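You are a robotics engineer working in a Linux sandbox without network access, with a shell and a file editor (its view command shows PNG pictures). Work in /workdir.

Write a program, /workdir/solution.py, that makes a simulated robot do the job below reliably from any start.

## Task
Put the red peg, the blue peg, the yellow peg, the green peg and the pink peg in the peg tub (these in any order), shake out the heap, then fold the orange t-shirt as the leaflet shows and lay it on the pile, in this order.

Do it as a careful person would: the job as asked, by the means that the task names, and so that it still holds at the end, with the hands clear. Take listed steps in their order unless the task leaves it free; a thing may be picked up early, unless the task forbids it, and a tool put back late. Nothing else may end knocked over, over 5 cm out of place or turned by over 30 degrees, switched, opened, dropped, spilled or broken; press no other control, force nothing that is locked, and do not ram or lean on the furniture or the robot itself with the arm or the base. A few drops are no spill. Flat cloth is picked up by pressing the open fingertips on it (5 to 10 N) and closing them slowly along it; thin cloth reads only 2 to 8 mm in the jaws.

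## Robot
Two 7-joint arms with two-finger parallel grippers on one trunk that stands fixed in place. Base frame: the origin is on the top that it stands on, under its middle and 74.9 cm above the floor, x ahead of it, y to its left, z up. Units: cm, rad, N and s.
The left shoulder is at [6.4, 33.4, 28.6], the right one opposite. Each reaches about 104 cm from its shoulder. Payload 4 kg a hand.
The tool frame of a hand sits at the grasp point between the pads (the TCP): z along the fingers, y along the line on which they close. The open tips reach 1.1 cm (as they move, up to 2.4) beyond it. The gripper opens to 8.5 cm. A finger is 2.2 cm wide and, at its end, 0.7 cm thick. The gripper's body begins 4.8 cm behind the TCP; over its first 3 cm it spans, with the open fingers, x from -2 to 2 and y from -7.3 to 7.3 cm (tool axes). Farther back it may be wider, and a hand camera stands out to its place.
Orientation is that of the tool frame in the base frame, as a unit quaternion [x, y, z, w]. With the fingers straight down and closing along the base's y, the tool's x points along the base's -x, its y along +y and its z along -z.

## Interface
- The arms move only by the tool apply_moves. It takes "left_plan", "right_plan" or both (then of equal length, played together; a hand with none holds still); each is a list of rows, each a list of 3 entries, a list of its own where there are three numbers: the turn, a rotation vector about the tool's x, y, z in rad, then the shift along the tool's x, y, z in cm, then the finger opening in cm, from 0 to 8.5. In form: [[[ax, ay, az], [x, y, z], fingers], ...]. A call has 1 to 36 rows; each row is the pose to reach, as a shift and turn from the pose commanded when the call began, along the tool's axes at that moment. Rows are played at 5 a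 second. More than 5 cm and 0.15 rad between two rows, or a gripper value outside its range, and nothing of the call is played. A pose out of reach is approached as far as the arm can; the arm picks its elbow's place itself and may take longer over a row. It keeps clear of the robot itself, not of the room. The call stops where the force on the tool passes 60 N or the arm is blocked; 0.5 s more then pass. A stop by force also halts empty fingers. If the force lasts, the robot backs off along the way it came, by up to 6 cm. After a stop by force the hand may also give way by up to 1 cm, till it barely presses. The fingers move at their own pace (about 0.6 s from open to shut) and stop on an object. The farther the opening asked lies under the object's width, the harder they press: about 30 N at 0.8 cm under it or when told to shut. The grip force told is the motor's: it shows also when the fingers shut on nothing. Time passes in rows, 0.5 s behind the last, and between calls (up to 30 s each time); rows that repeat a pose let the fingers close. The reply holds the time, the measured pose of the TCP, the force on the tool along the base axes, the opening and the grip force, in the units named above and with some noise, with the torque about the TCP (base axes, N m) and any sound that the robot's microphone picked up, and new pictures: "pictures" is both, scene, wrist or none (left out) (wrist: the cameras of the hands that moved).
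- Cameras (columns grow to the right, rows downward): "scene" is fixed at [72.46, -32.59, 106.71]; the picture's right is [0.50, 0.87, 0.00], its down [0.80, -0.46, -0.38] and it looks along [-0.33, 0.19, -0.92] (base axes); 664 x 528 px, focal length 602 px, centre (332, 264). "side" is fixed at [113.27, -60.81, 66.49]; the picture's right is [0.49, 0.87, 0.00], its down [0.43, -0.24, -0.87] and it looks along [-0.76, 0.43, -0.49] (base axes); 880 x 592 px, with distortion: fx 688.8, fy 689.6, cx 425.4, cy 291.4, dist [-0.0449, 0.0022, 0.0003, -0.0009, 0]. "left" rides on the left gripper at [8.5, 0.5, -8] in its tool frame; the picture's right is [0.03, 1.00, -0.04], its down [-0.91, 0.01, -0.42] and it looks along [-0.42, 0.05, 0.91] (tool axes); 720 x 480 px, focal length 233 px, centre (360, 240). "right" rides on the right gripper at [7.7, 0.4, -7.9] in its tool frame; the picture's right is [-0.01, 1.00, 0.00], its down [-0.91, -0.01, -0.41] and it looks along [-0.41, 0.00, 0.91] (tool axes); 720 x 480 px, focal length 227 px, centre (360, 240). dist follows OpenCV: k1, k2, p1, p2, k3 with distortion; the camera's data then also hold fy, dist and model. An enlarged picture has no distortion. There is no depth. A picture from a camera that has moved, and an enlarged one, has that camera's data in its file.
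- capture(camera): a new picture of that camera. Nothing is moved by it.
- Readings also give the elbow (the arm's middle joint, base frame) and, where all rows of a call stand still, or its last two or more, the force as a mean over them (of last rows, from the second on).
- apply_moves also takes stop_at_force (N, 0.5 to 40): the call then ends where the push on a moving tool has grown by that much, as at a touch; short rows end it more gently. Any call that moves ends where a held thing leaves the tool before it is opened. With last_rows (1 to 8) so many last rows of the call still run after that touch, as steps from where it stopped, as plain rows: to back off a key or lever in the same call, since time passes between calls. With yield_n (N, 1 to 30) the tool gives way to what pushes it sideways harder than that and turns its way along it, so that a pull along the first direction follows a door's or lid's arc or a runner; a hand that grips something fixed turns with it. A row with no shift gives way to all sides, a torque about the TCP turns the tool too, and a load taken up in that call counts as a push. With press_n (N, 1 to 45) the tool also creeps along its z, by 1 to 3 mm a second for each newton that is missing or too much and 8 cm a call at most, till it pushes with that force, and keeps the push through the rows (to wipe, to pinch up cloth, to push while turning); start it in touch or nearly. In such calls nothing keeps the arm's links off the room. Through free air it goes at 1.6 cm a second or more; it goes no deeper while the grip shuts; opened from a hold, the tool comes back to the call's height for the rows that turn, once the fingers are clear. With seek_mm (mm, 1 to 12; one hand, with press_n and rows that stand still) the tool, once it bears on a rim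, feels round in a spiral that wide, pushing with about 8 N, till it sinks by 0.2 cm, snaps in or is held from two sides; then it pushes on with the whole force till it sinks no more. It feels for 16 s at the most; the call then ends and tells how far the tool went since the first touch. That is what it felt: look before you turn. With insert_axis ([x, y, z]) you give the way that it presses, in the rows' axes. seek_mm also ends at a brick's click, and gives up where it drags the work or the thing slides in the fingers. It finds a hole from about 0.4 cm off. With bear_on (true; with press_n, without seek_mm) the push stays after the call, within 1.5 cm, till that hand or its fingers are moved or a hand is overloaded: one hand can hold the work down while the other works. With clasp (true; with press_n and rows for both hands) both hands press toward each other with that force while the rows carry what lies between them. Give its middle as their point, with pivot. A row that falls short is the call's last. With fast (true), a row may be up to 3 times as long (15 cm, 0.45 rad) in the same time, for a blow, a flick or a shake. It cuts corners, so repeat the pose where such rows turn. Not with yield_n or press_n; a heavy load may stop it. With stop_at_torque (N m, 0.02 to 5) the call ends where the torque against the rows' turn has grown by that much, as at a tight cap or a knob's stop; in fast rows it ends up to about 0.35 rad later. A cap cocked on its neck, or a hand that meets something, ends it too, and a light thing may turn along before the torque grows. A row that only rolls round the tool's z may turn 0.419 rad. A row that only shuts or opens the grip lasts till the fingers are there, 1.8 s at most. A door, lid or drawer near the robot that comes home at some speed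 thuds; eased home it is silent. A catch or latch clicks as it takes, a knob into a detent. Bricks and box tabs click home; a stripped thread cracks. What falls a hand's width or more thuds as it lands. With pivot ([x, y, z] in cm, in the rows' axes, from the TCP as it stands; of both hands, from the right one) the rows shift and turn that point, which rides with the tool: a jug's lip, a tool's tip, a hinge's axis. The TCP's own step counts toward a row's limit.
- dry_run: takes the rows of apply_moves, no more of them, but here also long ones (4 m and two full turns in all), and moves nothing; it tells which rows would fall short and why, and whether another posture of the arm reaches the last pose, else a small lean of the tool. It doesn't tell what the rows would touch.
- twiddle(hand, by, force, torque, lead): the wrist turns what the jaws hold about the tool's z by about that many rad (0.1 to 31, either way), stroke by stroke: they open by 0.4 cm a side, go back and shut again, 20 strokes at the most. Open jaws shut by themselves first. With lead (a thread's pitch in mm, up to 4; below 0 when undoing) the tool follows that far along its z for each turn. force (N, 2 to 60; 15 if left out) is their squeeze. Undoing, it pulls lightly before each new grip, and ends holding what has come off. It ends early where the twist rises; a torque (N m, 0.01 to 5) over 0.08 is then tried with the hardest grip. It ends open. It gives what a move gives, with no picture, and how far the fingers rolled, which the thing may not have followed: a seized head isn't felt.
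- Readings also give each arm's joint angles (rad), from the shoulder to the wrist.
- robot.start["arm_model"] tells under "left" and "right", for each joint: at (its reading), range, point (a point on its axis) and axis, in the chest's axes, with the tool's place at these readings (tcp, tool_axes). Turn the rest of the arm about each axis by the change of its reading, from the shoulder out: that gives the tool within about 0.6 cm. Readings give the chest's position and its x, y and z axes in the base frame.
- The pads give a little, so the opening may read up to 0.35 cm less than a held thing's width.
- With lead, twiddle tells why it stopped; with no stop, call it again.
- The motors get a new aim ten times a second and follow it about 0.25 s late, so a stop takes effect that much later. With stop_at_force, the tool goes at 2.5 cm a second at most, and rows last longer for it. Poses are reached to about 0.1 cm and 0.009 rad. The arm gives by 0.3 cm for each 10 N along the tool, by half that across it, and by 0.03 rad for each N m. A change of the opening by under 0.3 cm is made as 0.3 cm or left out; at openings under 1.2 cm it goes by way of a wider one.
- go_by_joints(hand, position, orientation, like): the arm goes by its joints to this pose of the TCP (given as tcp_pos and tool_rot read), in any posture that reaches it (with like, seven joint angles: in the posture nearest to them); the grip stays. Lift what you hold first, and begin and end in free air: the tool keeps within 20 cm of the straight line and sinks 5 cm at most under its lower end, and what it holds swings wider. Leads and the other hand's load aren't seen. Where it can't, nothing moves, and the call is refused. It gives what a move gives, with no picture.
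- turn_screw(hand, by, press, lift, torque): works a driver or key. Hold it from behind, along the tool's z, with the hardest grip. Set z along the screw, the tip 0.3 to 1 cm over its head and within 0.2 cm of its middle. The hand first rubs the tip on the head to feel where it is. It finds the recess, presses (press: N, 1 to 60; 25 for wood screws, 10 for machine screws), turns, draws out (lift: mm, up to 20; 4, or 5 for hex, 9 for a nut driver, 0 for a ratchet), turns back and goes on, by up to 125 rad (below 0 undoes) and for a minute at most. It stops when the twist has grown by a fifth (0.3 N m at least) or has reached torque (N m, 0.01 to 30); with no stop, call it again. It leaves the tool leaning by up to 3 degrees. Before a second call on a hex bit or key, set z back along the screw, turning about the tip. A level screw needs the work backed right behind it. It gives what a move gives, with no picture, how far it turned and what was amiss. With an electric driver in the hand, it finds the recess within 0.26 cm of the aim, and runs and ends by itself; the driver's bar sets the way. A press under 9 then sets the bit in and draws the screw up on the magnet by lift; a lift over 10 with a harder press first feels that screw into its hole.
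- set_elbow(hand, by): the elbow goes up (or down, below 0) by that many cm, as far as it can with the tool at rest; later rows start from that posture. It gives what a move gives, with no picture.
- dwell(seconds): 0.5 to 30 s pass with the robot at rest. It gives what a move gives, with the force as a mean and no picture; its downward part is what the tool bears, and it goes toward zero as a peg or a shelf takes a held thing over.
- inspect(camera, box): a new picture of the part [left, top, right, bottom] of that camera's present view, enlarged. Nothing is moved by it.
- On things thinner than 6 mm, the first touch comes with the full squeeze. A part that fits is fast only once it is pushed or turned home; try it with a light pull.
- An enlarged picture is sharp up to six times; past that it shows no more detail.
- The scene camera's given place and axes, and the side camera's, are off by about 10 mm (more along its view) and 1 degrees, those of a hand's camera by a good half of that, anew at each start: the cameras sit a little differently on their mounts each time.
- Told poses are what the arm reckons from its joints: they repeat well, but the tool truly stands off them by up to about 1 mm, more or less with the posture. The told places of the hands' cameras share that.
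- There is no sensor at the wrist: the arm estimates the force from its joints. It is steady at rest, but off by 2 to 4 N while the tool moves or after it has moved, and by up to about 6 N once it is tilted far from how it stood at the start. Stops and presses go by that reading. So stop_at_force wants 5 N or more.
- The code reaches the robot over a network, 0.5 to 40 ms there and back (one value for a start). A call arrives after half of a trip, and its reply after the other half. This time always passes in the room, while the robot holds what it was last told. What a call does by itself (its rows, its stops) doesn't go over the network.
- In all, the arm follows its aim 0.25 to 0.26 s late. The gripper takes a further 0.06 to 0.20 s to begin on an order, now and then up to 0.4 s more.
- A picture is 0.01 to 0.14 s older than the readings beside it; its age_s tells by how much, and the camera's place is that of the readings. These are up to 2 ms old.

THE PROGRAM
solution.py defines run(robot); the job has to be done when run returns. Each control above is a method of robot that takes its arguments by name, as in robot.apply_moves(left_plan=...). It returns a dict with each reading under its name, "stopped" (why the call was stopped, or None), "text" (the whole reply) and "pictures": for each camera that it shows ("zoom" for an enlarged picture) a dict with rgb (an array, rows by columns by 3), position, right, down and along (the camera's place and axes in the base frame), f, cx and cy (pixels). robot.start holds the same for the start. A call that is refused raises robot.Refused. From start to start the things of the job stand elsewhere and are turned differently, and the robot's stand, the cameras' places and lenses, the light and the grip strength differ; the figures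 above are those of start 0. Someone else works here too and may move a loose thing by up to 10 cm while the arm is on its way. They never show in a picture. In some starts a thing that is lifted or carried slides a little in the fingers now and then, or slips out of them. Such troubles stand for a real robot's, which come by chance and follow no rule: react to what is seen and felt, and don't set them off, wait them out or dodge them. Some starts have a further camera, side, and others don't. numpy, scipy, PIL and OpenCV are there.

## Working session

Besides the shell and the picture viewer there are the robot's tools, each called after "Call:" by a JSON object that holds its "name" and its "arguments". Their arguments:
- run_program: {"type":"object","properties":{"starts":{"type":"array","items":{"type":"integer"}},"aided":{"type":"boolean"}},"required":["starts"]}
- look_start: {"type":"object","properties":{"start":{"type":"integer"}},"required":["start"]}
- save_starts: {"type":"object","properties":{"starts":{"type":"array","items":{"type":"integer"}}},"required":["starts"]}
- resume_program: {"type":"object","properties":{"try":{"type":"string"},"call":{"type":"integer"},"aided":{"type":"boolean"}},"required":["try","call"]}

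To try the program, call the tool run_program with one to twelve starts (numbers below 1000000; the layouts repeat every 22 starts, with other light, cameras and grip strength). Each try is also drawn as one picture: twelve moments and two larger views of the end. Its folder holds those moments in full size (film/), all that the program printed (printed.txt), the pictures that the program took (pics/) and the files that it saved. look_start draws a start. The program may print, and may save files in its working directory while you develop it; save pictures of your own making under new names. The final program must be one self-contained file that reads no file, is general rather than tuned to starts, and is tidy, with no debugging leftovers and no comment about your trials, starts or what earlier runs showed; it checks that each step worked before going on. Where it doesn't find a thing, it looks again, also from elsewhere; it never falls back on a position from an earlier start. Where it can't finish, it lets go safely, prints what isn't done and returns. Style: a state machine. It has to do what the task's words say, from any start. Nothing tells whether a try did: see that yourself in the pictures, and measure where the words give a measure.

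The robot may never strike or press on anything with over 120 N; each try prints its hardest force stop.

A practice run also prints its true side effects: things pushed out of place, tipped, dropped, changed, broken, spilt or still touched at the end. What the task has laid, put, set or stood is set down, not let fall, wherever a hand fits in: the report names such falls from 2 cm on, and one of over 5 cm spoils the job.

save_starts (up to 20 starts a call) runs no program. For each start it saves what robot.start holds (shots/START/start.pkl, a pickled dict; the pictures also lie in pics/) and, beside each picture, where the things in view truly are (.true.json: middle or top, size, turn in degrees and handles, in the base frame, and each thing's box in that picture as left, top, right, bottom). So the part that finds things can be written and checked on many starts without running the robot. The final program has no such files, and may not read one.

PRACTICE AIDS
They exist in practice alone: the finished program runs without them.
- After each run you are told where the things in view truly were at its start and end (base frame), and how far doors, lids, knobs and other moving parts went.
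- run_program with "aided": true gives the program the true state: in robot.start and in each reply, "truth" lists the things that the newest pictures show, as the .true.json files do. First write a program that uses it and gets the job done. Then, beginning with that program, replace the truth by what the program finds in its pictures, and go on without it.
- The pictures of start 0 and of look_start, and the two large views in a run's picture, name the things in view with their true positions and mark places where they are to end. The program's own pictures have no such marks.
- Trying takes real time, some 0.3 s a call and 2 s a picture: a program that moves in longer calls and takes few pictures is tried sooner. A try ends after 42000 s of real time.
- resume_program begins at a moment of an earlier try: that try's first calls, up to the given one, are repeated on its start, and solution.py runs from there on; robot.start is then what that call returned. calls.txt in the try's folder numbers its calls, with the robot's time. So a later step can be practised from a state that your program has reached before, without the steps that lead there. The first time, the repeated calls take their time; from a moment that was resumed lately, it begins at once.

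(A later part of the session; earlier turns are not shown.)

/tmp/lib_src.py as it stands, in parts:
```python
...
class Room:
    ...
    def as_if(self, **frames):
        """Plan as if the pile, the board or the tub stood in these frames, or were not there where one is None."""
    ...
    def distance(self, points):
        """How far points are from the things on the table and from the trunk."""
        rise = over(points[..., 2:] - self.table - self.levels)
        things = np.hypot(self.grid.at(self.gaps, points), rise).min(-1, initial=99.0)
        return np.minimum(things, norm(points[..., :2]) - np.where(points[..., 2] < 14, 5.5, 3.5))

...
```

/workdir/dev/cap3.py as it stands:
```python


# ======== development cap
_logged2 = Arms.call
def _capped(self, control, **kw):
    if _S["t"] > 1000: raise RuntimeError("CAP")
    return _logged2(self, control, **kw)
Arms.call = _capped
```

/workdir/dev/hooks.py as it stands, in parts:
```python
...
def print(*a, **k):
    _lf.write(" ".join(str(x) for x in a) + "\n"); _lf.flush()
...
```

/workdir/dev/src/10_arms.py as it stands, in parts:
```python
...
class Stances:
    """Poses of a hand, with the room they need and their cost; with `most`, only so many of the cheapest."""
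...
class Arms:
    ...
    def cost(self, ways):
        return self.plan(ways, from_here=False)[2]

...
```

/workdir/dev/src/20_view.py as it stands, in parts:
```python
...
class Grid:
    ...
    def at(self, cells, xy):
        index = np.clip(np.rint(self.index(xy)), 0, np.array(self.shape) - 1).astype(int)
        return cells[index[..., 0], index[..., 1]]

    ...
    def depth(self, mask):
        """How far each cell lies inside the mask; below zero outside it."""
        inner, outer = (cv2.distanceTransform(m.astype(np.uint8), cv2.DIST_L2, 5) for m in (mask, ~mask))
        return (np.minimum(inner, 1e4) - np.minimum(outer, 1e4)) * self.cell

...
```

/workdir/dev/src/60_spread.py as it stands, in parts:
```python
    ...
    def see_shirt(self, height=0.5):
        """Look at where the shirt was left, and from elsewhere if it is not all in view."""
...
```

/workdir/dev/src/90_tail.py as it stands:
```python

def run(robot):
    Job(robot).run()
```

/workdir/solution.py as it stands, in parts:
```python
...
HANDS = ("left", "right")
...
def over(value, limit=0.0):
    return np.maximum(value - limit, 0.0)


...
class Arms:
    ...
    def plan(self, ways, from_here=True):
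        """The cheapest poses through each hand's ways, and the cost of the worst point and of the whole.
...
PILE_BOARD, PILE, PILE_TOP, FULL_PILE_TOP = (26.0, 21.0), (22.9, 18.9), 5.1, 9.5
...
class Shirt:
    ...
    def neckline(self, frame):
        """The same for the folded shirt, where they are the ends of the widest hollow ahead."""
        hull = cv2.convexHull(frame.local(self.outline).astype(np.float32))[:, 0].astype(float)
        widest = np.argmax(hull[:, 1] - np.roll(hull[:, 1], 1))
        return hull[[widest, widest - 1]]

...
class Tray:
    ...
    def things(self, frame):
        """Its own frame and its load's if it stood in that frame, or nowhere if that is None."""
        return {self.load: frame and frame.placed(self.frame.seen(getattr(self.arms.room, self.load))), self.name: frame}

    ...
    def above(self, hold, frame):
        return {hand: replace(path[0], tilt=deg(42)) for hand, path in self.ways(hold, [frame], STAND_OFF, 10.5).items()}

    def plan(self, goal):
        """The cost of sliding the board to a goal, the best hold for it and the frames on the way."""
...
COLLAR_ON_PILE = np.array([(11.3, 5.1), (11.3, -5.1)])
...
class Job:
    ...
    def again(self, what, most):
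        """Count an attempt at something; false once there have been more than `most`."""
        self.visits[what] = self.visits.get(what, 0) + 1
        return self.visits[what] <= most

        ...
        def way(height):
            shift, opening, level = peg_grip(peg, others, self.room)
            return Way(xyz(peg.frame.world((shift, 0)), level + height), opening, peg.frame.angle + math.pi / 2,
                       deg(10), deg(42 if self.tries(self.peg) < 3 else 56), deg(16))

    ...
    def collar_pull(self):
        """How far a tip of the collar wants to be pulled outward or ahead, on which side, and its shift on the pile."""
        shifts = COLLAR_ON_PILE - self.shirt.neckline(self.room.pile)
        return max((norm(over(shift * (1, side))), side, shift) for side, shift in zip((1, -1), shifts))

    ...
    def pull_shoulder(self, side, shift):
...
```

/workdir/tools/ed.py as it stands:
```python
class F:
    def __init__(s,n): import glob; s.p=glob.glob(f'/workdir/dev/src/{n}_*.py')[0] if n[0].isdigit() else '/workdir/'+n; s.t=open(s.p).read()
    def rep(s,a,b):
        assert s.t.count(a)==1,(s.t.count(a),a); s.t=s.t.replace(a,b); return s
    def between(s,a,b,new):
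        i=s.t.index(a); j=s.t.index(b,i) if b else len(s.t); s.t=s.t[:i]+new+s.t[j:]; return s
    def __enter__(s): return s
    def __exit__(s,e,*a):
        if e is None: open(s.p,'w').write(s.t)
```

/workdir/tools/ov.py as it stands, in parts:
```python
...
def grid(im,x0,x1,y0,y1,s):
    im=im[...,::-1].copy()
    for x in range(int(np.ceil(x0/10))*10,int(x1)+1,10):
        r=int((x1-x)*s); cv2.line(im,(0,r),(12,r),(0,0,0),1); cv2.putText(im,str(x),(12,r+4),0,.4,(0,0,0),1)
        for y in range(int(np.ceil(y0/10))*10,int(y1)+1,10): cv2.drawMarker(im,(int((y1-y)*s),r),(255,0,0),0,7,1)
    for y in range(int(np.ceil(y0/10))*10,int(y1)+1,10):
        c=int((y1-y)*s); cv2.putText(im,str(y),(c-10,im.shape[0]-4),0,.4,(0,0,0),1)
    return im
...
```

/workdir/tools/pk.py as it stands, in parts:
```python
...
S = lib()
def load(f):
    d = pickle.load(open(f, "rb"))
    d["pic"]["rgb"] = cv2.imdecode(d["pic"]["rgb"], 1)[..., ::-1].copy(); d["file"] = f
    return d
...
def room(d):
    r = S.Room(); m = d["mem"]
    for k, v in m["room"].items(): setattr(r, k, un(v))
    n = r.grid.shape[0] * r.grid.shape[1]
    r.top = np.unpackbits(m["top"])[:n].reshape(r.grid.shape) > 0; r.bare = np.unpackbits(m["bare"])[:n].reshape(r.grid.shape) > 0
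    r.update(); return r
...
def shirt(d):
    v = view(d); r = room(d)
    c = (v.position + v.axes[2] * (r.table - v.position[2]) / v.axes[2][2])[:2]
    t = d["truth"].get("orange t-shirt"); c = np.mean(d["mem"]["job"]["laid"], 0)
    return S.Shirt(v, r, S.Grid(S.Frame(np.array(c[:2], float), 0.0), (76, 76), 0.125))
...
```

```bash
cd /workdir && sed -n '/^class Places/,$p' dev/src/30_shirt.py; cat dev/src/35_layout.py; cat tools/pk.py | head -60; ls runs/045_start112 | head -40 | tr '\n' ' '
```

```text
class Places:
    """Many frames on the table, so that the costs of all can be worked out at once."""

    def __init__(self, origin, angle):
        self.origin, self.angle = np.reshape(origin, (-1, 2)), np.ravel(angle)
        self.ahead = along(self.angle)

    @classmethod
    def roomy(cls, room, outline):
        """The frames within reach in which cloth of this outline has the most room."""
        xy = room.grid.xy[::2, ::2][((room.clear > 0) & (room.inland > 0))[::2, ::2]]
        xy = xy[(xy[:, 0] > 0) & (norm(xy) < 96)]
        every = cls(np.repeat(xy, 36, 0), np.tile(np.radians(np.arange(0, 360, 10)), len(xy)))
        cost = every.crowding(room, outline) + sum(every.one_hand(point) for point in outline[::len(outline) // 4])
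        best = np.argsort(cost)[:4000]
        return cls(every.origin[best], every.angle[best])

    def at(self, local, height=0.0):
        return xyz(self.origin + local[0] * self.ahead + local[1] * across(self.ahead), height)

    def crowding(self, room, outline, borne=None):
        """The cost of too little room for an outline, of which the table has to bear all but the cuffs, or just its middle."""
        borne = np.array(borne or (np.inf, 19.0 if outline is OUTLINE else np.inf))
        things = 0.2 * over(3.0, room.clear) ** 2 + 2.0 * over(1.5, room.clear) + 0.03 * over(7.0, room.clear) + 0.4 * room.floor
        edge = 0.2 * over(2.5, room.inland) ** 2 + 0.03 * over(7.0, room.inland)
        rim = walk(outline, 5.0)[0]
        return sum(room.grid.at(things, self.at(p)) + room.grid.at(edge, self.at(np.clip(p, -borne, borne)))
                   for p in [*rim, *(rim[::3] + rim.mean(0)) / 2, rim.mean(0)])

    def gap(self, size, points):
        """How far a rectangle in each frame stays from all of these points."""
        offsets = np.reshape(points, (-1, 1, 2)) - self.origin
        local = np.stack([(offsets * axis).sum(-1) for axis in (self.ahead, across(self.ahead))], -1)
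        return norm(over(np.abs(local), np.divide(size, 2))).min(0, initial=99.0)

    def one_hand(self, *points):
        return np.min([sum(strain(hand, self.at(p)) for p in points) for hand in HANDS], 0)

    def two_hands(self, local, side, height=0.0):
        """The strain with the left hand at a local point, mirrored if `side` is -1, and the right one opposite."""
        return pair_strain(self.at((local[0], side * local[1]), height), self.at((local[0], -side * local[1]), height))

    def frame(self, k):
        return Frame(self.origin[k], float(self.angle[k]))

    def best(self, cost):
        return float(np.min(cost)), self.frame(np.argmin(cost))

    def few(self, cost, count):
        """The best frames that differ from each other, with their costs."""
        cost = np.array(cost, float)
        for _ in range(count):
            least, frame = self.best(cost)
            yield least, frame
            cost[norm(self.origin - frame.origin) / 7 + np.abs(wrap(self.angle - frame.angle)) / deg(28) < 1] += 1000


FOLDED, CARRY = (22.3, 18.0), 6.8
ANOTHER_LAY, CRAMPED = 3.0, 12.0


class Layout:
    """Where the shirt is best folded, and where the pile should stand while the shirt is laid on it.

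    A side of 1 means that the left hand works on the left of the frame in question.
    """

    def __init__(self, room, pile):
        self.room, self.pile = room, pile
        self.stands = self.pile_stands(30)
        places = Places.roomy(room, OUTLINE)
        cost = self.folding(places) + places.crowding(room, OUTLINE)
        self.benches = {side: places.best(cost + places.two_hands(HEM, side) + places.two_hands((42, 14), side, 44))
                        for side in (1, -1)}
        self.cost, bench = min(self.benches.values(), key=lambda bench: bench[0])
        self.middle = bench.world((20, 0))

    def pile_stands(self, count, avoid=()):
        """Good places to slide the pile to without meeting certain points, with their cost and the hands' side there."""
        stands, sliding = self.pile.stands(avoid)
        laying = {side: sum(stands.two_hands((v, CARRY), side, z) for v, z in ((14, 30), (-9, 6))) for side in (1, -1)}
        return [(cost, stand, side) for side in laying for cost, stand in stands.few(sliding + 2 * laying[side], count)]

    def in_the_way(self, stand, points):
        """How far the pile would run into these points (the last axis but one) on its way to a stand."""
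        pile = self.room.pile
        frames = (stand, Frame((stand.origin + pile.origin) / 2, (stand.angle + pile.angle) / 2))
        depth = np.max([(np.add(PILE_BOARD, 5) / 2 - np.abs(f.local(points))).min(-1).max(-1) for f in frames], 0)
        return over(depth) * (not stand.near(pile))

    def folding(self, places, outline=OUTLINE):
        """The cost of folding the shirt in these frames and of taking it to the pile from there."""
        cost = places.crowding(self.room, outline)
        for point, mirror in itertools.product((HEM, SHOULDER_TIP), (1, MIRROR)):
            cost += 0.5 * places.one_hand(point * mirror, (point[0], 0))
        cost += sum(0.3 * over(5.0, self.room.grid.at(self.room.clear, places.at((45, left)))) ** 2 for left in (CARRY, -CARRY))
        cost += 2 * np.min([places.two_hands((1, 6), s) + places.two_hands((36, 6), s) for s in (1, -1)], 0)
        packet = np.stack([places.at(p)[:, :2] for p in itertools.product((18, 30, 42), (-10, 0, 10))], 1)
        lifting = {side: 2 * places.two_hands((20, CARRY), -side) for side in (1, -1)}
        return cost + np.min([more + lifting[side] + 2 * self.in_the_way(stand, packet)
                              + 1.5 * np.abs(wrap(stand.angle + math.pi - places.angle)) for more, stand, side in self.stands], 0)

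    def moving_on(self, places):
        """The cost of taking the shirt by its hem from these frames to a better one, and of folding it there."""
        return ANOTHER_LAY + np.min([places.two_hands(HEM, side) + cost for side, (cost, _) in self.benches.items()], 0)

    def spreading(self, places):
        return np.minimum(self.folding(places), self.moving_on(places))

"""helpers to load saved pictures of runs"""
import sys, glob, pickle, types, os
import numpy as np, cv2
def lib():
    src = "".join(open(f).read() for f in sorted(glob.glob("/workdir/dev/src/*.py")))
    open("/tmp/lib_src.py", "w").write(src)
    m = types.ModuleType("sol"); sys.modules["sol"] = m
    exec(compile(src, "/tmp/lib_src.py", "exec"), m.__dict__)
    return m
S = lib()
def load(f):
    d = pickle.load(open(f, "rb"))
    d["pic"]["rgb"] = cv2.imdecode(d["pic"]["rgb"], 1)[..., ::-1].copy(); d["file"] = f
    return d
def files(run, s): return sorted(glob.glob(f"/workdir/runs/{run:03d}_start{s}/p[0-9]*.pkl"))
def un(v): return S.Frame(v[1], v[2]) if isinstance(v, tuple) and len(v) == 3 and isinstance(v[0], str) and v[0] == "F" else v
def room(d):
    r = S.Room(); m = d["mem"]
    for k, v in m["room"].items(): setattr(r, k, un(v))
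    n = r.grid.shape[0] * r.grid.shape[1]
    r.top = np.unpackbits(m["top"])[:n].reshape(r.grid.shape) > 0; r.bare = np.unpackbits(m["bare"])[:n].reshape(r.grid.shape) > 0
    r.update(); return r
def view(d):
    if d["zoom"] and "raw" not in d:
        p = view(load(d["file"][:-7] + f"{int(d['file'][-7:-4]) - 1:03d}.pkl")); z = S.View(d["pic"], d["hand"]).corrected(d["mem"]["error"])
        return z.balanced_like(p, S.xyz(S.Frame(np.mean(d["mem"]["job"]["laid"], 0), 0.0).corners((40, 40)), d["mem"]["room"]["table"]))
    return S.View(d["pic"], d["hand"]).balanced(d["mem"]["tint"][d["hand"]]).corrected(d["mem"]["error"])
def ortho(d, centre, size, cell, z, v=None):
    """top view: +x up, +y left"""
    v = v or view(d); g = S.Grid(S.Frame(np.array(centre[:2], float), np.pi), size, cell)
    im = cv2.remap(v.rgb, v.pixels(S.xyz(g.xy, z)), None, cv2.INTER_AREA if False else cv2.INTER_LINEAR)
    px = lambda p: tuple(int(round(c)) for c in g.index(np.array(p[:2], float))[::-1])
    return im, px
def sheet(ims, path, cols=4):
    h = max(i.shape[0] for i in ims); w = max(i.shape[1] for i in ims); rows = -(-len(ims) // cols)
    o = np.zeros((rows * h, min(cols, len(ims)) * w, 3), np.uint8)
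    for k, i in enumerate(ims):
        if i.ndim == 2: i = np.dstack([i] * 3)
        o[k // cols * h:k // cols * h + i.shape[0], k % cols * w:k % cols * w + i.shape[1]] = i
    cv2.imwrite(path, o[..., ::-1]); print(path, o.shape)
def label(im, t, at=(4, 14), c=(255, 255, 255)):
    cv2.putText(im, t, at, 0, 0.5, (0, 0, 0), 3); cv2.putText(im, t, at, 0, 0.5, c, 1)
def marks(im, px, d):
    t = d["truth"].get("orange t-shirt")
    if t:
        for k, c in enumerate(t["own_corners"]): cv2.circle(im, px(c), 4, (0, 0, 255) if k < 2 else (0, 160, 0), 1); label(im, "HhCc"[k], px(c))
        cv2.circle(im, px(t["neck"]), 4, (0, 0, 0), 1); label(im, "N", px(t["neck"]))
def shirt(d):
    v = view(d); r = room(d)
    c = (v.position + v.axes[2] * (r.table - v.position[2]) / v.axes[2][2])[:2]
    t = d["truth"].get("orange t-shirt"); c = np.mean(d["mem"]["job"]["laid"], 0)
    return S.Shirt(v, r, S.Grid(S.Frame(np.array(c[:2], float), 0.0), (76, 76), 0.125))
def zooms(run, s): return [d for d in map(load, files(run, s)) if d["zoom"]]
calls.txt film film.png log.txt p004.pkl p005.pkl p007.pkl p008.pkl p010.pkl p011.pkl p019.pkl p021.pkl p029.pkl p031.pkl p041.pkl p043.pkl p052.pkl pics printed.txt solution.py 
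```

```bash
cd /workdir && cat > /tmp/a.py <<'E'
import sys; sys.path.insert(0,'tools')
from pk import *
d = load('runs/045_start112/p031.pkl'); r = room(d)
print(r.leaflet, d['truth'].keys())
for k,v in d['truth'].items():
    if 'leaf' in k: print(k,v)
deg=S.deg
for tip,h,l in (((70.8,-16.1,-0.2),-12,(-1,-41)),((68.8,-14.9,-0.2),-11,(0,-33)),((70.8,-16.1,-0.2),-12,(15,-35))):
    pose=np.array([[*tip,deg(h),deg(l[0]),deg(l[1]),0.0]])
    with r.as_if(pile=None):
        st=S.Stances('left',pose,0.0,r)
        print(st.cost.round(1),(r.distance(st.balls)-st.radii)[0,13:].round(1)); print(st.balls[0,16:].round(1).tolist())
E
python3 /tmp/a.py; grep -n 'leaflet' runs/045_start112/printed.txt | head -5; grep -c . runs/043_start112/log.txt; grep -h 'leant' runs/04[0-3]_start*/log.txt | cut -c1-250 | head
```

```text
Frame(origin=array([42.41994192, 28.4174823 ]), angle=np.float64(0.10821041362364844)) dict_keys(['red peg', 'peg tub inside', 'blue peg', 'yellow peg', 'green peg', 'pink peg', 'orange t-shirt', 'folding leaflet', 'peg board', 'peg tub', 'folded cream t-shirt', 'folded blue t-shirt', 'pile board'])
folding leaflet {'name': 'folding leaflet', 'centre': [42.2, 27.6, 13.0], 'size': [42.0, 19.3, 26.5], 'yaw': 6.0, 'tilt': 0, 'foot_top_z': [-0.3, 26.2], 'call': 31}
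[7.6] [18.2 16.  13.8 10.7  6.5  3.5  1.2]
[[44.4, 17.1, 35.4], [37.0, 20.2, 32.1], [29.2, 23.4, 31.2], [21.5, 26.6, 30.4]]
[3.7] [21.1 19.2 17.3 15.  10.   6.4  3.2]
[[42.8, 15.7, 39.5], [35.7, 19.0, 36.0], [28.3, 22.5, 34.1], [20.9, 26.0, 32.3]]
[0.5] [21.6 20.6 19.6 19.2 14.2  9.3  5.7]
[[40.6, 14.8, 44.3], [33.9, 18.3, 40.4], [26.9, 22.0, 37.5], [20.0, 25.7, 34.5]]
355
```

```bash
cd /workdir && for d in runs/04[23]_start*; do echo "$d $(grep -c '== straighten' $d/log.txt)"; grep -h '^   M c[0-9]* check_pile' $d/log.txt | cut -c1-210; done; cat dev/hooks.py | head -80
```

```text
runs/042_start96 1
   M c3 check_pile collar=2.76 length=22.8 width=20.4 dv=0.103 du=0.345 turn=3.37 edges=1.73 out=1.2 pull=3.81 nu=3.33 nv=11.2 at [59.0, -19.0] 287 open 0.3
   M c25 check_pile collar=0.87 length=23.1 width=19.4 dv=0.604 du=-0.236 turn=-2.18 edges=1.04 out=0.591 pull=0.185 nu=0.0228 nv=12.2 at [59.0, -19.0] 287 open 0.29
runs/043_start112 0
   M c262 check_pile collar=1.31 length=22.7 width=18.2 dv=0.176 du=0.802 turn=3.58 edges=1.88 out=0.443 pull=0.537 nu=0.375 nv=11.6 at [51.0, -21.0] 252 open 0.27
runs/043_start114 0
   M c228 check_pile collar=0.684 length=21.7 width=19.7 dv=0.612 du=-0.788 turn=1.56 edges=1.49 out=0.931 pull=1.13 nu=-1.15 nv=11.4 at [45.0, -15.0] 178 open 0.29
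runs/043_start116 0
   M c229 check_pile collar=0.413 length=23.8 width=19.2 dv=0.216 du=-1.67 turn=-0.907 edges=2.03 out=0.325 pull=1.44 nu=-1.48 nv=11.9 at [45.0, -16.0] 326 open 0.3
runs/043_start118 0
   M c209 check_pile collar=0.85 length=23.3 width=19.4 dv=0.0421 du=0.829 turn=2.51 edges=1.58 out=0.871 pull=0.804 nu=0.642 nv=11.8 at [57.0, -19.0] 282 open 0.3
runs/043_start120 4
   M c205 check_pile collar=0.338 length=22.7 width=20.3 dv=-0.391 du=-2.16 turn=-8.39 edges=4.39 out=0.619 pull=4.21 nu=-3.96 nv=10.8 at [45.0, -26.0] 257 open 0.3
   M c218 check_pile collar=0.293 length=22.8 width=20.2 dv=-0.325 du=-2.22 turn=-8.01 edges=4.34 out=0.569 pull=4.15 nu=-3.98 nv=10.9 at [45.0, -26.0] 257 open 0.3
   M c238 check_pile collar=1.16 length=22.6 width=19.9 dv=0.146 du=-1.61 turn=-5.03 edges=3.04 out=0.631 pull=1.74 nu=-1.59 nv=11.6 at [45.0, -26.0] 257 open 0.3
   M c248 check_pile collar=1.62 length=22.9 width=20.7 dv=0.442 du=-0.89 turn=-1.53 edges=2.09 out=0.935 pull=0.429 nu=0.399 nv=11.7 at [45.0, -26.0] 257 open 0.31
   M c396 check_pile collar=1.13 length=21.6 width=19.9 dv=-0.234 du=0.784 turn=0.503 edges=1.38 out=0.367 pull=2.04 nu=1.58 nv=10.6 at [49.0, -22.0] 261 open 0.28
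   M c416 check_pile collar=0.582 length=22.1 width=19.5 dv=0.521 du=0.431 turn=-2.73 edges=1.39 out=0.495 pull=0.739 nu=-0.0824 nv=11.1 at [49.0, -22.0] 261 open 0.28
runs/043_start121 1
   M c207 check_pile collar=2.1 length=24.9 width=19.5 dv=0.296 du=0.823 turn=2.73 edges=1.76 out=0.84 pull=3.52 nu=3.24 nv=12 at [56.0, -26.0] 276 open 0.31
   M c228 check_pile collar=0.707 length=24.2 width=19.4 dv=0.695 du=-0.235 turn=-4.99 edges=2.16 out=0.963 pull=1.32 nu=-0.965 nv=12.7 at [56.0, -26.0] 276 open 0.32
runs/043_start123 0
   M c246 check_pile collar=1.58 length=22.6 width=18.1 dv=-0.718 du=-0.141 turn=3.67 edges=1.48 out=0.537 pull=1.59 nu=-0.908 nv=10.5 at [48.0, -18.0] 216 open 0.27
runs/043_start124 0
   M c235 check_pile collar=0.834 length=22.6 width=17.8 dv=-0.473 du=1.08 turn=2.77 edges=2.21 out=0.866 pull=1.01 nu=0.894 nv=10.9 at [28.0, 8.0] 74 open 0.27
runs/043_start125 1
   M c281 check_pile collar=0.941 length=22.6 width=18.4 dv=-0.282 du=-1.44 turn=-5.92 edges=2.92 out=0.809 pull=2.32 nu=-1.99 nv=11.2 at [61.0, -19.0] 292 open 0.27
   M c303 check_pile collar=1.66 length=23.7 width=18 dv=1.41 du=-0.789 turn=-0.799 edges=1.95 out=1.02 pull=0.708 nu=0.558 nv=12.8 at [61.0, -19.0] 292 open 0.28
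runs/043_start127 0
   M c237 check_pile collar=0.897 length=21.6 width=17.8 dv=-0.467 du=-0.0122 turn=3.15 edges=1.64 out=0.693 pull=1.12 nu=-0.2 nv=10.4 at [30.0, 7.0] 72 open 0.26
runs/043_start129 1
   M c219 check_pile collar=0.928 length=24.4 width=17.4 dv=-0.276 du=-0.768 turn=-4.98 edges=2.59 out=0.744 pull=0.854 nu=-0.948 nv=11.6 at [30.0, -10.0] 270 open 0.29
   M c373 check_pile collar=1.5 length=23.7 width=18.5 dv=0.626 du=0.0527 turn=-3.46 edges=1.58 out=1.17 pull=2.16 nu=-1.69 nv=11.9 at [32.0, 7.0] 66 open 0.29
   M c395 check_pile collar=0.719 length=23.5 width=18.4 dv=0.821 du=0.31 turn=0.925 edges=1.25 out=0.713 pull=0.217 nu=-0.117 nv=12.4 at [32.0, 7.0] 66 open 0.29
runs/043_start131 1
   M c231 check_pile collar=2.02 length=23.5 width=18 dv=-0.643 du=0.417 turn=-0.366 edges=0.978 out=0.515 pull=2.38 nu=1.98 nv=10.5 at [60.0, -6.0] 4 open 0.27
   M c251 check_pile collar=1.49 length=23.3 width=17.7 dv=0.119 du=-0.0896 turn=-5.93 edges=1.94 out=0.62 pull=0.668 nu=-0.242 nv=11.5 at [60.0, -6.0] 4 open 0.27


# ======== development hooks
import os, time, pickle, traceback, builtins
_lf = open("log.txt", "a"); _t0 = time.time(); _S = {"n": 0, "truth": {}, "t": 0, "pic": 0, "job": None}
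def print(*a, **k):
    _lf.write(" ".join(str(x) for x in a) + "\n"); _lf.flush()
def _r(v, n=1): return np.round(np.asarray(v, float), n).tolist()
def _short(t):
    for a, b in (("the force on the tool changed by as much as was asked; the commanded pose now lies on the row's line, as far along as the tool got", "TOUCH"), (", approached as far as the arm can", ""), (" (1 is at the shoulder)", ""), ("; the commanded pose is now the measured one", ""), (" (the readings are from after the stop)", "")): t = t.replace(a, b)
    return t
_call = Arms.call
def _logged(self, control, **kw):
    _S["n"] += 1
    try: rep = _call(self, control, **kw)
    except Trouble as e:
        print("   REFUSED", control, e); raise
    _S["t"] = self.now["t"]
    if "truth" in rep:
        tr = rep["truth"]; tr = tr["things"] if isinstance(tr, dict) else tr
        for x in tr: _S["truth"][x["name"]] = dict(x, call=_S["n"])
    rows = len(kw.get("left_plan") or kw.get("right_plan") or [])
    o = f"   c{_S['n']} [{time.time()-_t0:.0f}s] t={self.now['t']} {control[:7]}{rows or ''}"
    for h in HANDS:
        if h + "_plan" in kw or kw.get("hand") == h:
            p = self.pose(h)
            o += f" {h[0].upper()}{_r(p[:3])} h{math.degrees(p[3]):.0f} l{_r(np.degrees(p[4:6]),0)} o{self.opening(h)} F{_r(self.force(h),0)} sw{self.swivel(h):.0f}".replace(", ", ",").replace(".0,", ",").replace(".0]", "]")
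    extra = [l for l in rep["text"].split("\n") if not l.startswith(("t:", "left_", "right_", "chest", "left joints", "right joints", "taken", "truth", "stops so far")) and "times; it has" not in l]
    if extra and control == "apply_moves": o += " !! " + _short(" / ".join(extra))[:200] + f" qL{self.now['left_joint angles']} qR{self.now['right_joint angles']}" * ("reach" in rep["text"])
    if control in ("capture", "inspect"):
        _S["pic"] += 1; pic = dict(next(iter(rep["pictures"].values())))
        pic["rgb"] = cv2.imencode(".jpg", np.asarray(pic["rgb"], np.uint8)[..., ::-1], [cv2.IMWRITE_JPEG_QUALITY, 97, cv2.IMWRITE_JPEG_SAMPLING_FACTOR, cv2.IMWRITE_JPEG_SAMPLING_FACTOR_444])[1]
        pickle.dump(dict(pic=pic, hand=kw["camera"], truth=_S["truth"], state=_S.get("state"), zoom=control == "inspect", mem=_memory()), open(f"p{_S['n']:03d}.pkl", "wb"))
        sh = _S["truth"].get("orange t-shirt")
        if sh and control == "inspect": o += f" # open {sh['lies_open']} top {sh['top_z']} own {[_r(c[:2],0) for c in sh['own_corners']]} neck {_r(sh['neck'],0)}"
    print(o)
    return rep
Arms.call = _logged
def _plain(v): return ("F", v.origin, v.angle) if isinstance(v, Frame) else v
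def _memory():
    j = _S["job"]
    if j is None: return None
    r = j.room
    return dict(room={k: _plain(getattr(r, k)) for k in ("table", "leaflet", "pile", "board", "tub", "heap")}, top=np.packbits(r.top), bare=np.packbits(r.bare),
                error=j.eyes.error, tint=j.eyes.tint, grip=dict(j.arms.grip),
                job={k: _plain(v) for k, v in vars(j).items() if k not in ("room", "arms", "eyes", "cloth", "views", "shirt", "peg", "pegs", "fallback", "layout", "pile", "board", "stands_tried") and not callable(v)})
def _wrap_state(name):
    f = getattr(Job, name)
    def g(self, *a, **k):
        _S["state"] = name; print(f"== {name} t={_S['t']} c{_S['n']}")
        out = f(self, *a, **k)
        if name in ("survey", "touch_table", "study_pile"): print("   room", {k: (_r(v.origin), round(math.degrees(v.angle))) if isinstance(v, Frame) else v for k, v in vars(self.room).items() if k in ("table", "leaflet", "pile", "board", "tub", "heap")})
        if name == "make_room": print("   bench", {s: (round(c, 1), _r(f.origin), round(math.degrees(f.angle))) for s, (c, f) in self.layout.benches.items()})
        if name in ("see_pile",): t = _S["truth"].get("folded cream t-shirt", {}); print("   pile", _r(self.room.pile.origin), round(math.degrees(self.room.pile.angle), 1), "true", t.get("centre"), t.get("yaw"))
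        return out
    g.__name__ = name; setattr(Job, name, g)
for _n, _f in list(vars(Job).items()):
    if callable(_f) and not isinstance(_f, staticmethod) and _n not in ("__init__", "run", "again", "look", "see_shirt", "carry", "closed_end", "carrying", "done", "good_enough", "on_pile", "corner_spot", "put_back", "in_tub", "see_tray", "tries", "collar_pull", "overhang", "pull_shoulder") and not _n.startswith("_"): _wrap_state(_n)
Job.measures = property(None, lambda self, m: print(f"   M c{_S['n']}", _S.get("state"), " ".join(f"{k}={float(v):.3g}" if abs(float(v)) < 100 else f"{k}={v:.0f}" for k, v in m.items()), "at", _r(self.frame.origin, 0), round(math.degrees(self.frame.angle)) % 360, "open", _S["truth"].get("orange t-shirt", {}).get("lies_open")))
_plan = Arms.plan
def _lplan(self, ways, from_here=True):
    t = time.process_time(); out = _plan(self, ways, from_here)
    if from_here and out[1] > 5: print(f"   plan worst {out[1]:.1f} {time.process_time()-t:.2f}s", {h: [_r(w.at, 0) for w in ws if w] for h, ws in ways.items()} if out[1] > 15 else "")
    return out
Arms.plan = _lplan
def run(robot):
    try:
        _S["job"] = job = Job(robot)
        job.run()
    except Exception:
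        print(traceback.format_exc())
    print(f"END t={_S['t']} real={time.time()-_t0:.0f} cpu={time.process_time():.0f}")
```

```bash
cd /workdir && cat > /tmp/e.py <<'E'
import sys; sys.path.insert(0,'tools')
from ed import F
with F('10') as f:
    f.rep('''        if "left_tcp_pos" in reply:
            self.now, self.pressing = reply, {}
''','''        if "left_tcp_pos" in reply:
            self.now = reply
        if control in ("apply_moves", "go_by_joints"):
            self.pressing = {}
''')
    f.rep('''        cost += 1.2 * over(5.5, spare[:, 13:].min(1))
''','''        cost += 1.2 * over(5.5, spare[:, 13:].min(1)) + 3.0 * np.clip(3.5 - spare[:, 17:].min(1), 0.0, 3.0)
''')
with F('40') as f:
    f.rep('''        with self.arms.room.as_if(**self.things(None)):
            for hold in likely[:4]:
                first, slide, last = self.above(hold, start), self.ways(hold, frames, 1.5), self.above(hold, frames[-1])
                costs.append(self.arms.plan({hand: [first[hand], *slide[hand], last[hand]] for hand in HANDS}, False)[1])
''','''        with room.as_if(**self.things(None)):
            level = room.grid.depth(room.floor + room.heights == 0)
            for hold in likely[:4]:
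                first, slide, last = self.above(hold, start), self.ways(hold, frames, 1.5), self.above(hold, frames[-1])
                ways = {hand: [first[hand], *slide[hand], last[hand]] for hand in HANDS}
                spare = room.grid.at(level, np.array([way.at for path in ways.values() for way in path])).min()
                costs.append(self.arms.plan(ways, False)[1] + 4 * over(2.5, spare))
''')
    f.rep("        start, costs = self.frame, []\n","        room, start, costs = self.arms.room, self.frame, []\n")
with F('70') as f:
    f.rep('''        if shirt.face_up and off_edges < 5 and 1.6 < self.collar_pull()[0] < 7 and self.again("straighten", 3):
''','''        askew = (1.6 if off_edges < 2.2 else 0.7) < self.collar_pull()[0] < 7
        if shirt.face_up and off_edges < 5 and askew and self.again("straighten", 3):
''')
    f.rep('''        self.pull_shoulder(side, np.maximum(shift, (-0.8, -np.inf)))
        if abs(shift[1]) > 2:
            self.see_shirt(PILE_TOP + 1.2)
            self.pull_shoulder(-side, np.array([0.35 * abs(shift[1]), 0.0]))
''','''        self.pull_shoulder(side, np.array([max(shift[0], -0.8), 0.85 * shift[1]]))
        if abs(shift[1]) > 2:
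            short = (COLLAR_ON_PILE - self.see_shirt(PILE_TOP + 1.2).neckline(self.room.pile))[int(side > 0), 0]
            self.pull_shoulder(-side, np.array([np.clip(short + 0.7, 0.3, 0.35 * abs(shift[1])), 0.0]))
''')
E
python3 /tmp/e.py
cat > build.sh <<'E'
#!/bin/sh
cd /workdir
if [ "$1" = final ]; then cat dev/src/*.py | grep -v '# DEV' > solution.py; else cat dev/src/[0-8]*.py $EXTRA dev/src/90_tail.py dev/hooks.py $AFTER > solution.py; fi
python3 -c "import ast;ast.parse(open('/workdir/solution.py').read())"; wc -l solution.py
python3 tools/names.py
E
cat dev/src/60_spread.py; sed -n '/^class Grid/,/^class View/p' dev/src/20_view.py | head -70
```

```text
    # ---- shaking out and spreading

    def study_pile(self):
        """See just where the pile stands and which way its collars point."""
        room = self.room
        self.fallback = self.study_pile
        if not self.again("study pile", 3):
            return self.survey
        doubts = self.visits["study pile"] - 1
        self.views.append(self.look(room.pile.corners((34, 30)), 32.0 + 8 * doubts, doubts > 0))
        self.eyes.calibrate(self.views)
        aimed, found = room.pile, find_pile(self.views[-1], room, room.pile)
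        room.pile = found or aimed
        room.update()
        return self.make_room if found and norm(found.origin - aimed.origin) < 7 else self.study_pile

    def make_room(self):
        """Slide the peg board aside if the shirt can't well be folded where it stands."""
        room, board = self.room, self.board
        self.fallback = self.make_room
        if board.home:
            self.see_board()
        self.layout = Layout(room, self.pile)
        if self.layout.cost > CRAMPED and self.again("make room", 2):
            least, best = self.layout.cost - 5, None
            with room.as_if(**board.things(None)):
                wanted = [bench.world(RIM[::4]) for _, bench in Layout(room, self.pile).benches.values()]
            stands, sliding = board.stands([room.heap + 9 * along(a) for a in range(6)])
            sliding += 5 * np.abs(stands.angle - room.board.angle) + 0.2 * over(8.0, stands.gap(PEG_BOARD, wanted)) ** 2
            for _, stand in stands.few(sliding, 3):
                with room.as_if(**board.things(stand)):
                    cost = Layout(room, self.pile).cost + board.plan(stand)[0]
                if cost < least:
                    least, best = cost, stand
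            if best:
                board.slide(best)
                return self.make_room
        self.laid = Frame(room.heap, 0.0).corners((34, 34))
        self.fallback = self.shake_out
        return self.shake_out

    def see_board(self):
        self.room.tub = find_tub(self.see_tray(self.board, find_board), self.room) or self.room.tub
        self.room.update()

    def see_shirt(self, height=0.5):
        """Look at where the shirt was left, and from elsewhere if it is not all in view."""
        room, points = self.room, self.laid
        for attempt in range(4):
            view = self.look(points, 46.0, attempt > 1)
            shirt = Shirt(view, room, Grid(Frame(points.mean(0), 0.0), (110, 110), 0.5), height)
            if not shirt.found:
                points = Frame(self.layout.middle + 20 * along(2.1 * attempt), 0.0).corners((50, 50))
                continue
            frame, size = shirt.grid.rectangle(shirt.mask)
            rim = shirt.grid.depth(shirt.mask)
            self.laid = points = cv2.convexHull((shirt.outline + 3 * unit(shirt.outline - shirt.centre)).astype(np.float32))[::2, 0]
            around = shirt.tones[(rim < -0.9) & (rim > -2), 2]
            if 4 * np.isnan(around).mean() + np.mean(around < -1.3) < 0.03 or attempt > 1:
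                for picture in (self.eyes.enlarge(view, xyz(frame.corners(size + 4), room.table)), view):
                    self.shirt = Shirt(picture, room, Grid(Frame(frame.origin, 0.0), (72, 72), 0.125), height)
                    if self.shirt.found and self.shirt.area > 0.92 * shirt.area:
                        return self.shirt
        raise Trouble("the t-shirt is not to be seen")

    def trail(self, spot, shakes):
        """Lift the shirt by one spot, shake it and draw it out on the table; returns where the spot ends."""
        arms, cloth, table = self.arms, self.cloth, self.room.table
        spot, outline = cloth.level_spot(spot), np.array([(-2, 4), (48, 8), (48, -8), (-2, -4)])
        places = Places.roomy(self.room, outline)
        cost = places.crowding(self.room, outline)
        cost += np.minimum(pair_strain(places.at((0, 0)), places.at((46, 0))), pair_strain(places.at((46, 0)), places.at((0, 0))))
        cost += 0.05 * norm(places.at((23, 0))[:, :2] - self.layout.middle)
        (_, lane), hand = min(((places.best(cost + arms.cost({h: [cloth.over_spot(spot, 0.0)]}) + strain(h, places.at((0, 0)))
                                            + strain(h, places.at((40, 0), 52))), h) for h in HANDS), key=lambda c: c[0][0])
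        top = xyz(lane.world((28, 0)), table + 57)
        lift = [Way(xyz(spot.at, table + 16)), Way((xyz(self.shirt.centre, table + 30) + top) / 2), Way(top)]
        lay = [Way(xyz(lane.world((ahead, 0)), table + height)) for ahead, height in LAY_BY_ONE_END]
        lay[-1].at[2] += self.room.surface(lane.origin) - table
        cloth.pinch({hand: spot}, {hand: lift}, 16.0)
        arms.go({hand: lift}, {hand: lay}, pace=BRISK)
        if shakes:
            cloth.shake([hand], -0.4 * along(azimuth(hand, top)), 10.0, shakes)
        arms.go({hand: lay})
        cloth.check_held([hand])
        self.laid = lane.world([(-4, 8), (52, 12), (52, -12), (-4, -8)])
        cloth.let_go([hand], 5.5)
        return lane.origin

    def shake_out(self):
        """Hanging from any spot, the shirt's lowest point is an end of it; from that end, the opposite one."""
        if not self.again("shake out", 11):
            return self.give_up
        shirt, self.widest, self.visits["lay_by_hem"] = self.see_shirt(), 0.0, 0
        frame, follows = shirt.match()
        angles = frame.angle + np.radians((-135, 135) if follows[RIM_HEM].sum() > 15 else range(0, 360, 30))
        rim = [shirt.spot(shirt.outermost(along(a)), 2.0) for a in angles]
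        held = self.trail(min(rim, key=lambda spot: min(strain(h, xyz(spot.at, 0.0)) for h in HANDS)
                              + 0.5 * over(10.0, self.room.grid.at(self.room.clear, spot.at))
                              - 0.1 * norm(spot.at - shirt.centre)), 3)
        shirt = self.see_shirt()
        held = self.trail(shirt.spot(shirt.farthest(held)), 1)
        shirt = self.see_shirt()
        tail = shirt.farthest(held)
        self.relay([self.cloth.level_spot(shirt.spot(end)) for end in (tail, shirt.farthest(tail))], DIAGONAL + 1,
                   LAY_BY_DIAGONAL, np.array([(-2, 25), (26, 10), (26, -10), (-2, -25)]),
                   lambda places: 0.5 * places.one_hand((20, 0)))
        return self.judge

    def judge(self):
        """See how the shirt lies, and what brings it nearer to lying flat and face down where it can be folded."""
        self.fallback = self.judge
        shirt = self.see_shirt()
        frame, follows = shirt.match()
        self.frame, here = frame, Places(frame.origin, frame.angle)
        hem, top = follows[RIM_HEM].sum(), follows[RIM[:, 0] > 24].sum()
        hem_off = norm(frame.local(shirt.corners(frame, deg(135))) - [HEM, HEM * MIRROR]).max()
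        collar_off = norm(shirt.collar(frame) - [NECK, NECK * MIRROR]).max()
        body, yoke = shirt.covers(frame, (2, 31), (-13, 14)), shirt.covers(frame, (31, 38), (-13, 14))
        slack = 0.25 * over(self.visits.get("lay", 0), 4)
        sleeves_lie = shirt.sleeves(frame) > 2.0 - slack
        hem_lies, top_lies = hem_off < 2.7 + slack and hem > 15, collar_off < 2.4 + slack and yoke > 0.96
        self.measures = dict(hem=hem, top=top, hem_off=hem_off, collar_off=collar_off, body=body, yoke=yoke, area=shirt.area, sun=shirt.grid.area(shirt.sun), fold=self.layout.folding(here)[0], move=self.layout.moving_on(here)[0])  # DEV
        if hem_lies and top_lies and sleeves_lie and body > 0.97 and shirt.area > 1235 and not shirt.face_up:
            if self.layout.folding(here, BODY)[0] < self.layout.moving_on(here)[0] + 8 or not self.again("move the shirt", 2):
                return self.fold_sides
        if not self.again("lay", 20):
            return self.give_up
        if hem_lies and top < 10 and self.visits["lay_by_hem"]:
            return self.shake_out
        if shirt.area > self.widest + 60:
            self.widest, self.visits["lay_by_hem"], self.visits["lay_by_shoulders"] = shirt.area, 0, 0
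        for possible, state in ((hem_lies, self.lay_by_hem), (top > 25 - 10 * hem_lies and yoke > 0.85, self.lay_by_shoulders),
                                (hem > 8 and follows.sum() > 24, self.lay_by_hem)):
            if possible and self.again(state.__name__, 1 if hem_lies and top_lies and not sleeves_lie else 2):
                self.visits["lay_by_hem" if state == self.lay_by_shoulders else "lay_by_shoulders"] = 0
                return state
        return self.shake_out

    def corner_spot(self, corner, edge, body):
        """A pinch at a corner, from which an edge runs one way and the body another."""
        return self.cloth.level_spot(Spot(corner + 1.6 * edge + 1.1 * body, body, 3.6), corner + 9 * (edge + body))

    def lay_by_hem(self):
        shirt, frame = self.shirt, self.frame
        spots = [self.corner_spot(corner, -side * frame.left, frame.ahead)
                 if norm(frame.local(corner) - HEM * (1, side)) < 3 else self.cloth.level_spot(shirt.spot(corner))
                 for side, corner in zip((1, -1), shirt.corners(frame, deg(135)))]
        self.relay(spots, 31.0, LAY_BY_HEM, OUTLINE, self.layout.spreading, shirt.face_up)
        return self.judge

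    def lay_by_shoulders(self):
        shirt, frame = self.shirt, self.frame
        spots = [self.corner_spot(shirt.nearest(frame.world(SHOULDER_TIP * (1, side))), -side * frame.left, -frame.ahead)
                 for side in (1, -1)]
        self.relay(spots, 31.0, LAY_BY_SHOULDERS, OUTLINE, self.layout.spreading, shirt.face_up)
        return self.judge

    def relay(self, spots, widest, path, outline, wish, flip=None):
        """Lift the shirt by two spots, draw them taut, shake it and lay it down again.

        It is laid where its outline has room and `wish` costs least, turned over or not if `flip` tells.
        """
        arms, cloth, table, centre = self.arms, self.cloth, self.room.table, self.shirt.centre
        places = Places.roomy(self.room, outline)
        cost = places.crowding(self.room, outline) + wish(places)
        (first, highest), (last, _) = path[0], path[-1]
        half, choices = widest / 2 - 2, []
        low = list(itertools.product(np.linspace(last, 0.75 * last + 0.25 * first, 5), (half + 1, -half - 1)))
        free = np.minimum(self.room.clear, self.room.inland + 1)
        cost += 0.4 * np.max([over(3.5, self.room.grid.at(free, places.at(point))) for point in low], 0) ** 2
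        for pair in (spots, spots[::-1]):
            grasp = dict(zip(HANDS, pair))
            picking = arms.cost({hand: [cloth.over_spot(spot, 0.0)] for hand, spot in grasp.items()})
            picking += pair_strain(xyz(pair[0].at, 0.0), xyz(pair[1].at, 0.0))
            lying = np.sign((first - last) * across(centre - pair[1].at) @ (pair[0].at - pair[1].at))
            for side in (1, -1) if flip is None else (-lying if flip else lying,):
                laying = sum(places.two_hands((ahead, half), side, height) for ahead, height in (path[0], path[-1]))
                for least, frame in places.few(cost + laying, 4):
                    ends = {hand: [Way(xyz(frame.world((ahead, SIDE[hand] * side * half)), table + height))
                                   for ahead, height in (path[0], path[-1])] for hand in HANDS}
                    choices.append((least + picking + arms.cost(ends), frame, side, grasp))
        _, frame, side, grasp = min(choices, key=lambda choice: choice[0])
        left, right = grasp["left"].bite, grasp["right"].bite
        middle, angle, span = (left + right) / 2, float(angle_of(left - right)), float(norm(left - right))
        final = frame.angle + side * math.pi / 2
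        top = xyz(frame.world((0.6 * first + 0.4 * last, 0)), table + highest + 5)
        lift = cloth.abreast((xyz(middle, table), angle, span), (xyz(0.6 * middle + 0.4 * centre, table + 15), angle, span),
                             (xyz((centre + top[:2]) / 2, table + highest - 6), angle, span), (top, final, span))
        cloth.pinch(grasp, lift)
        self.laid = frame.world(outline)
        arms.go(lift, pace=(7.0, 0.2))
        cloth.check_held(HANDS)
        span = cloth.stretch(widest)
        cloth.shake(HANDS, -0.7 * np.sign(frame.ahead[0] + 1e-6) * frame.ahead, 4.5, 2)
        floor, forward = self.room.surface(frame.world(low[:2])).max(), np.sign(last - first) * frame.ahead
        floors = [max(floor, self.room.highest(frame.world(low), 2.5))] * (len(path) - 1) + [floor]
        lay = cloth.abreast(cloth.line(), *[(xyz(frame.world((ahead, 0)), max(table + height, floor + 0.8)), final, span)
                                            for (ahead, height), floor in zip(path, floors)])
        for path in lay.values():
            path.append(Way(path[-1].at + xyz(cloth.free_stroke(path[-1].at, forward, 5.0 * bool(flip)), 0.0)))
        cloth.lay(lay, 4.0)

class Grid:
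    """Square cells on the table, indexed [ahead, left] in a frame at their middle."""

    def __init__(self, frame, size, cell):
        self.frame, self.cell = frame, cell
        self.shape = tuple(int(round(s / cell)) for s in size)
        self.middle = (np.array(self.shape) - 1) / 2
        self.xy = self.place(np.stack(np.indices(self.shape), -1))

    def place(self, index):
        return self.frame.world((np.asarray(index) - self.middle) * self.cell)

    def index(self, xy):
        return self.frame.local(np.asarray(xy)[..., :2]) / self.cell + self.middle

    def at(self, cells, xy):
        index = np.clip(np.rint(self.index(xy)), 0, np.array(self.shape) - 1).astype(int)
        return cells[index[..., 0], index[..., 1]]

    def area(self, mask):
        return np.count_nonzero(mask) * self.cell ** 2

    def depth(self, mask):
        """How far each cell lies inside the mask; below zero outside it."""
        inner, outer = (cv2.distanceTransform(m.astype(np.uint8), cv2.DIST_L2, 5) for m in (mask, ~mask))
        return (np.minimum(inner, 1e4) - np.minimum(outer, 1e4)) * self.cell

    def opened(self, mask, radius):
        return self.depth(self.depth(mask) > radius) >= -radius

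    def closed(self, mask, radius):
        return self.depth(self.depth(mask) >= -radius) > radius

    def blobs(self, mask, least):
        """The mask's connected parts of at least that area, the largest first."""
        _, labels, stats, _ = cv2.connectedComponentsWithStats(mask.astype(np.uint8), connectivity=4)
        areas = stats[1:, cv2.CC_STAT_AREA] * self.cell ** 2
        return [labels == k + 1 for k in np.argsort(-areas) if areas[k] >= least]

    def hull(self, points):
        """The cells that lie between these points."""
        hull = cv2.convexHull(np.rint(self.index(points)[:, ::-1]).astype(np.int32))
        return cv2.fillConvexPoly(np.zeros(self.shape, np.uint8), hull, 1) > 0

    def box(self, frame, size):
        return (np.abs(frame.local(self.xy)) <= np.asarray(size) / 2).all(-1)

    def rectangle(self, mask):
        """The tightest rectangle round the mask: a frame along its longer side, and its size."""
        a, b, c, _ = self.place(cv2.boxPoints(cv2.minAreaRect(np.argwhere(mask).astype(np.float32))))
        long, short = sorted((b - a, c - b), key=norm, reverse=True)
        return Frame((a + c) / 2, float(angle_of(long))), np.array([norm(long), norm(short)]) + self.cell


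class View:
```

```bash
cd /workdir && cp -r dev/src bak/src39 && AFTER="dev/cap3.py" ./build.sh && timeout 550 python3 tools/surv.py 2>&1 | tail -8 | cut -c1-200
```

```text
2438 solution.py
undefined spot pt 673
[[0.0, 0.01], [0.0, 0.01]] 64 34 True leaflet  1.2   2 pile  1.0  -2 board  1.0  -1 tub  9.1  -1
[[0.0, 0.0], [0.0, 0.0]] 86 35 True leaflet  0.4  -4 pile  1.0  -2 board  1.0  -1 tub  9.1  -1
[[0.0, 0.0], [0.0, 0.0]] 108 37 True leaflet  1.2   2 pile  1.0  -2 board  1.0  -1 tub  9.1  -1
[[-0.01, 0.0], [-0.01, -0.01]] 21 30 True leaflet  0.3   0 pile  0.9  -3 board  0.4  -2 tub 10.3  -2
[[-0.0, -0.0], [-0.0, -0.0]] 65 34 True leaflet  0.3   0 pile  1.1  -3 board  0.4  -2 tub 10.3  -2
[[0.0, 0.0], [0.0, 0.01]] 87 35 True leaflet  0.6   1 pile  0.9  -3 board  0.4  -2 tub 10.3  -2
[[0.0, 0.0], [0.0, 0.0]] 109 37 True leaflet  0.6  -1 pile  0.8  -3 board  0.5   2 tub 10.0   2
[[0.0, 0.0], [0.0, 0.0]] 131 43 True leaflet  0.3   0 pile  0.8  -3 board  0.4  -2 tub 10.3  -2
```

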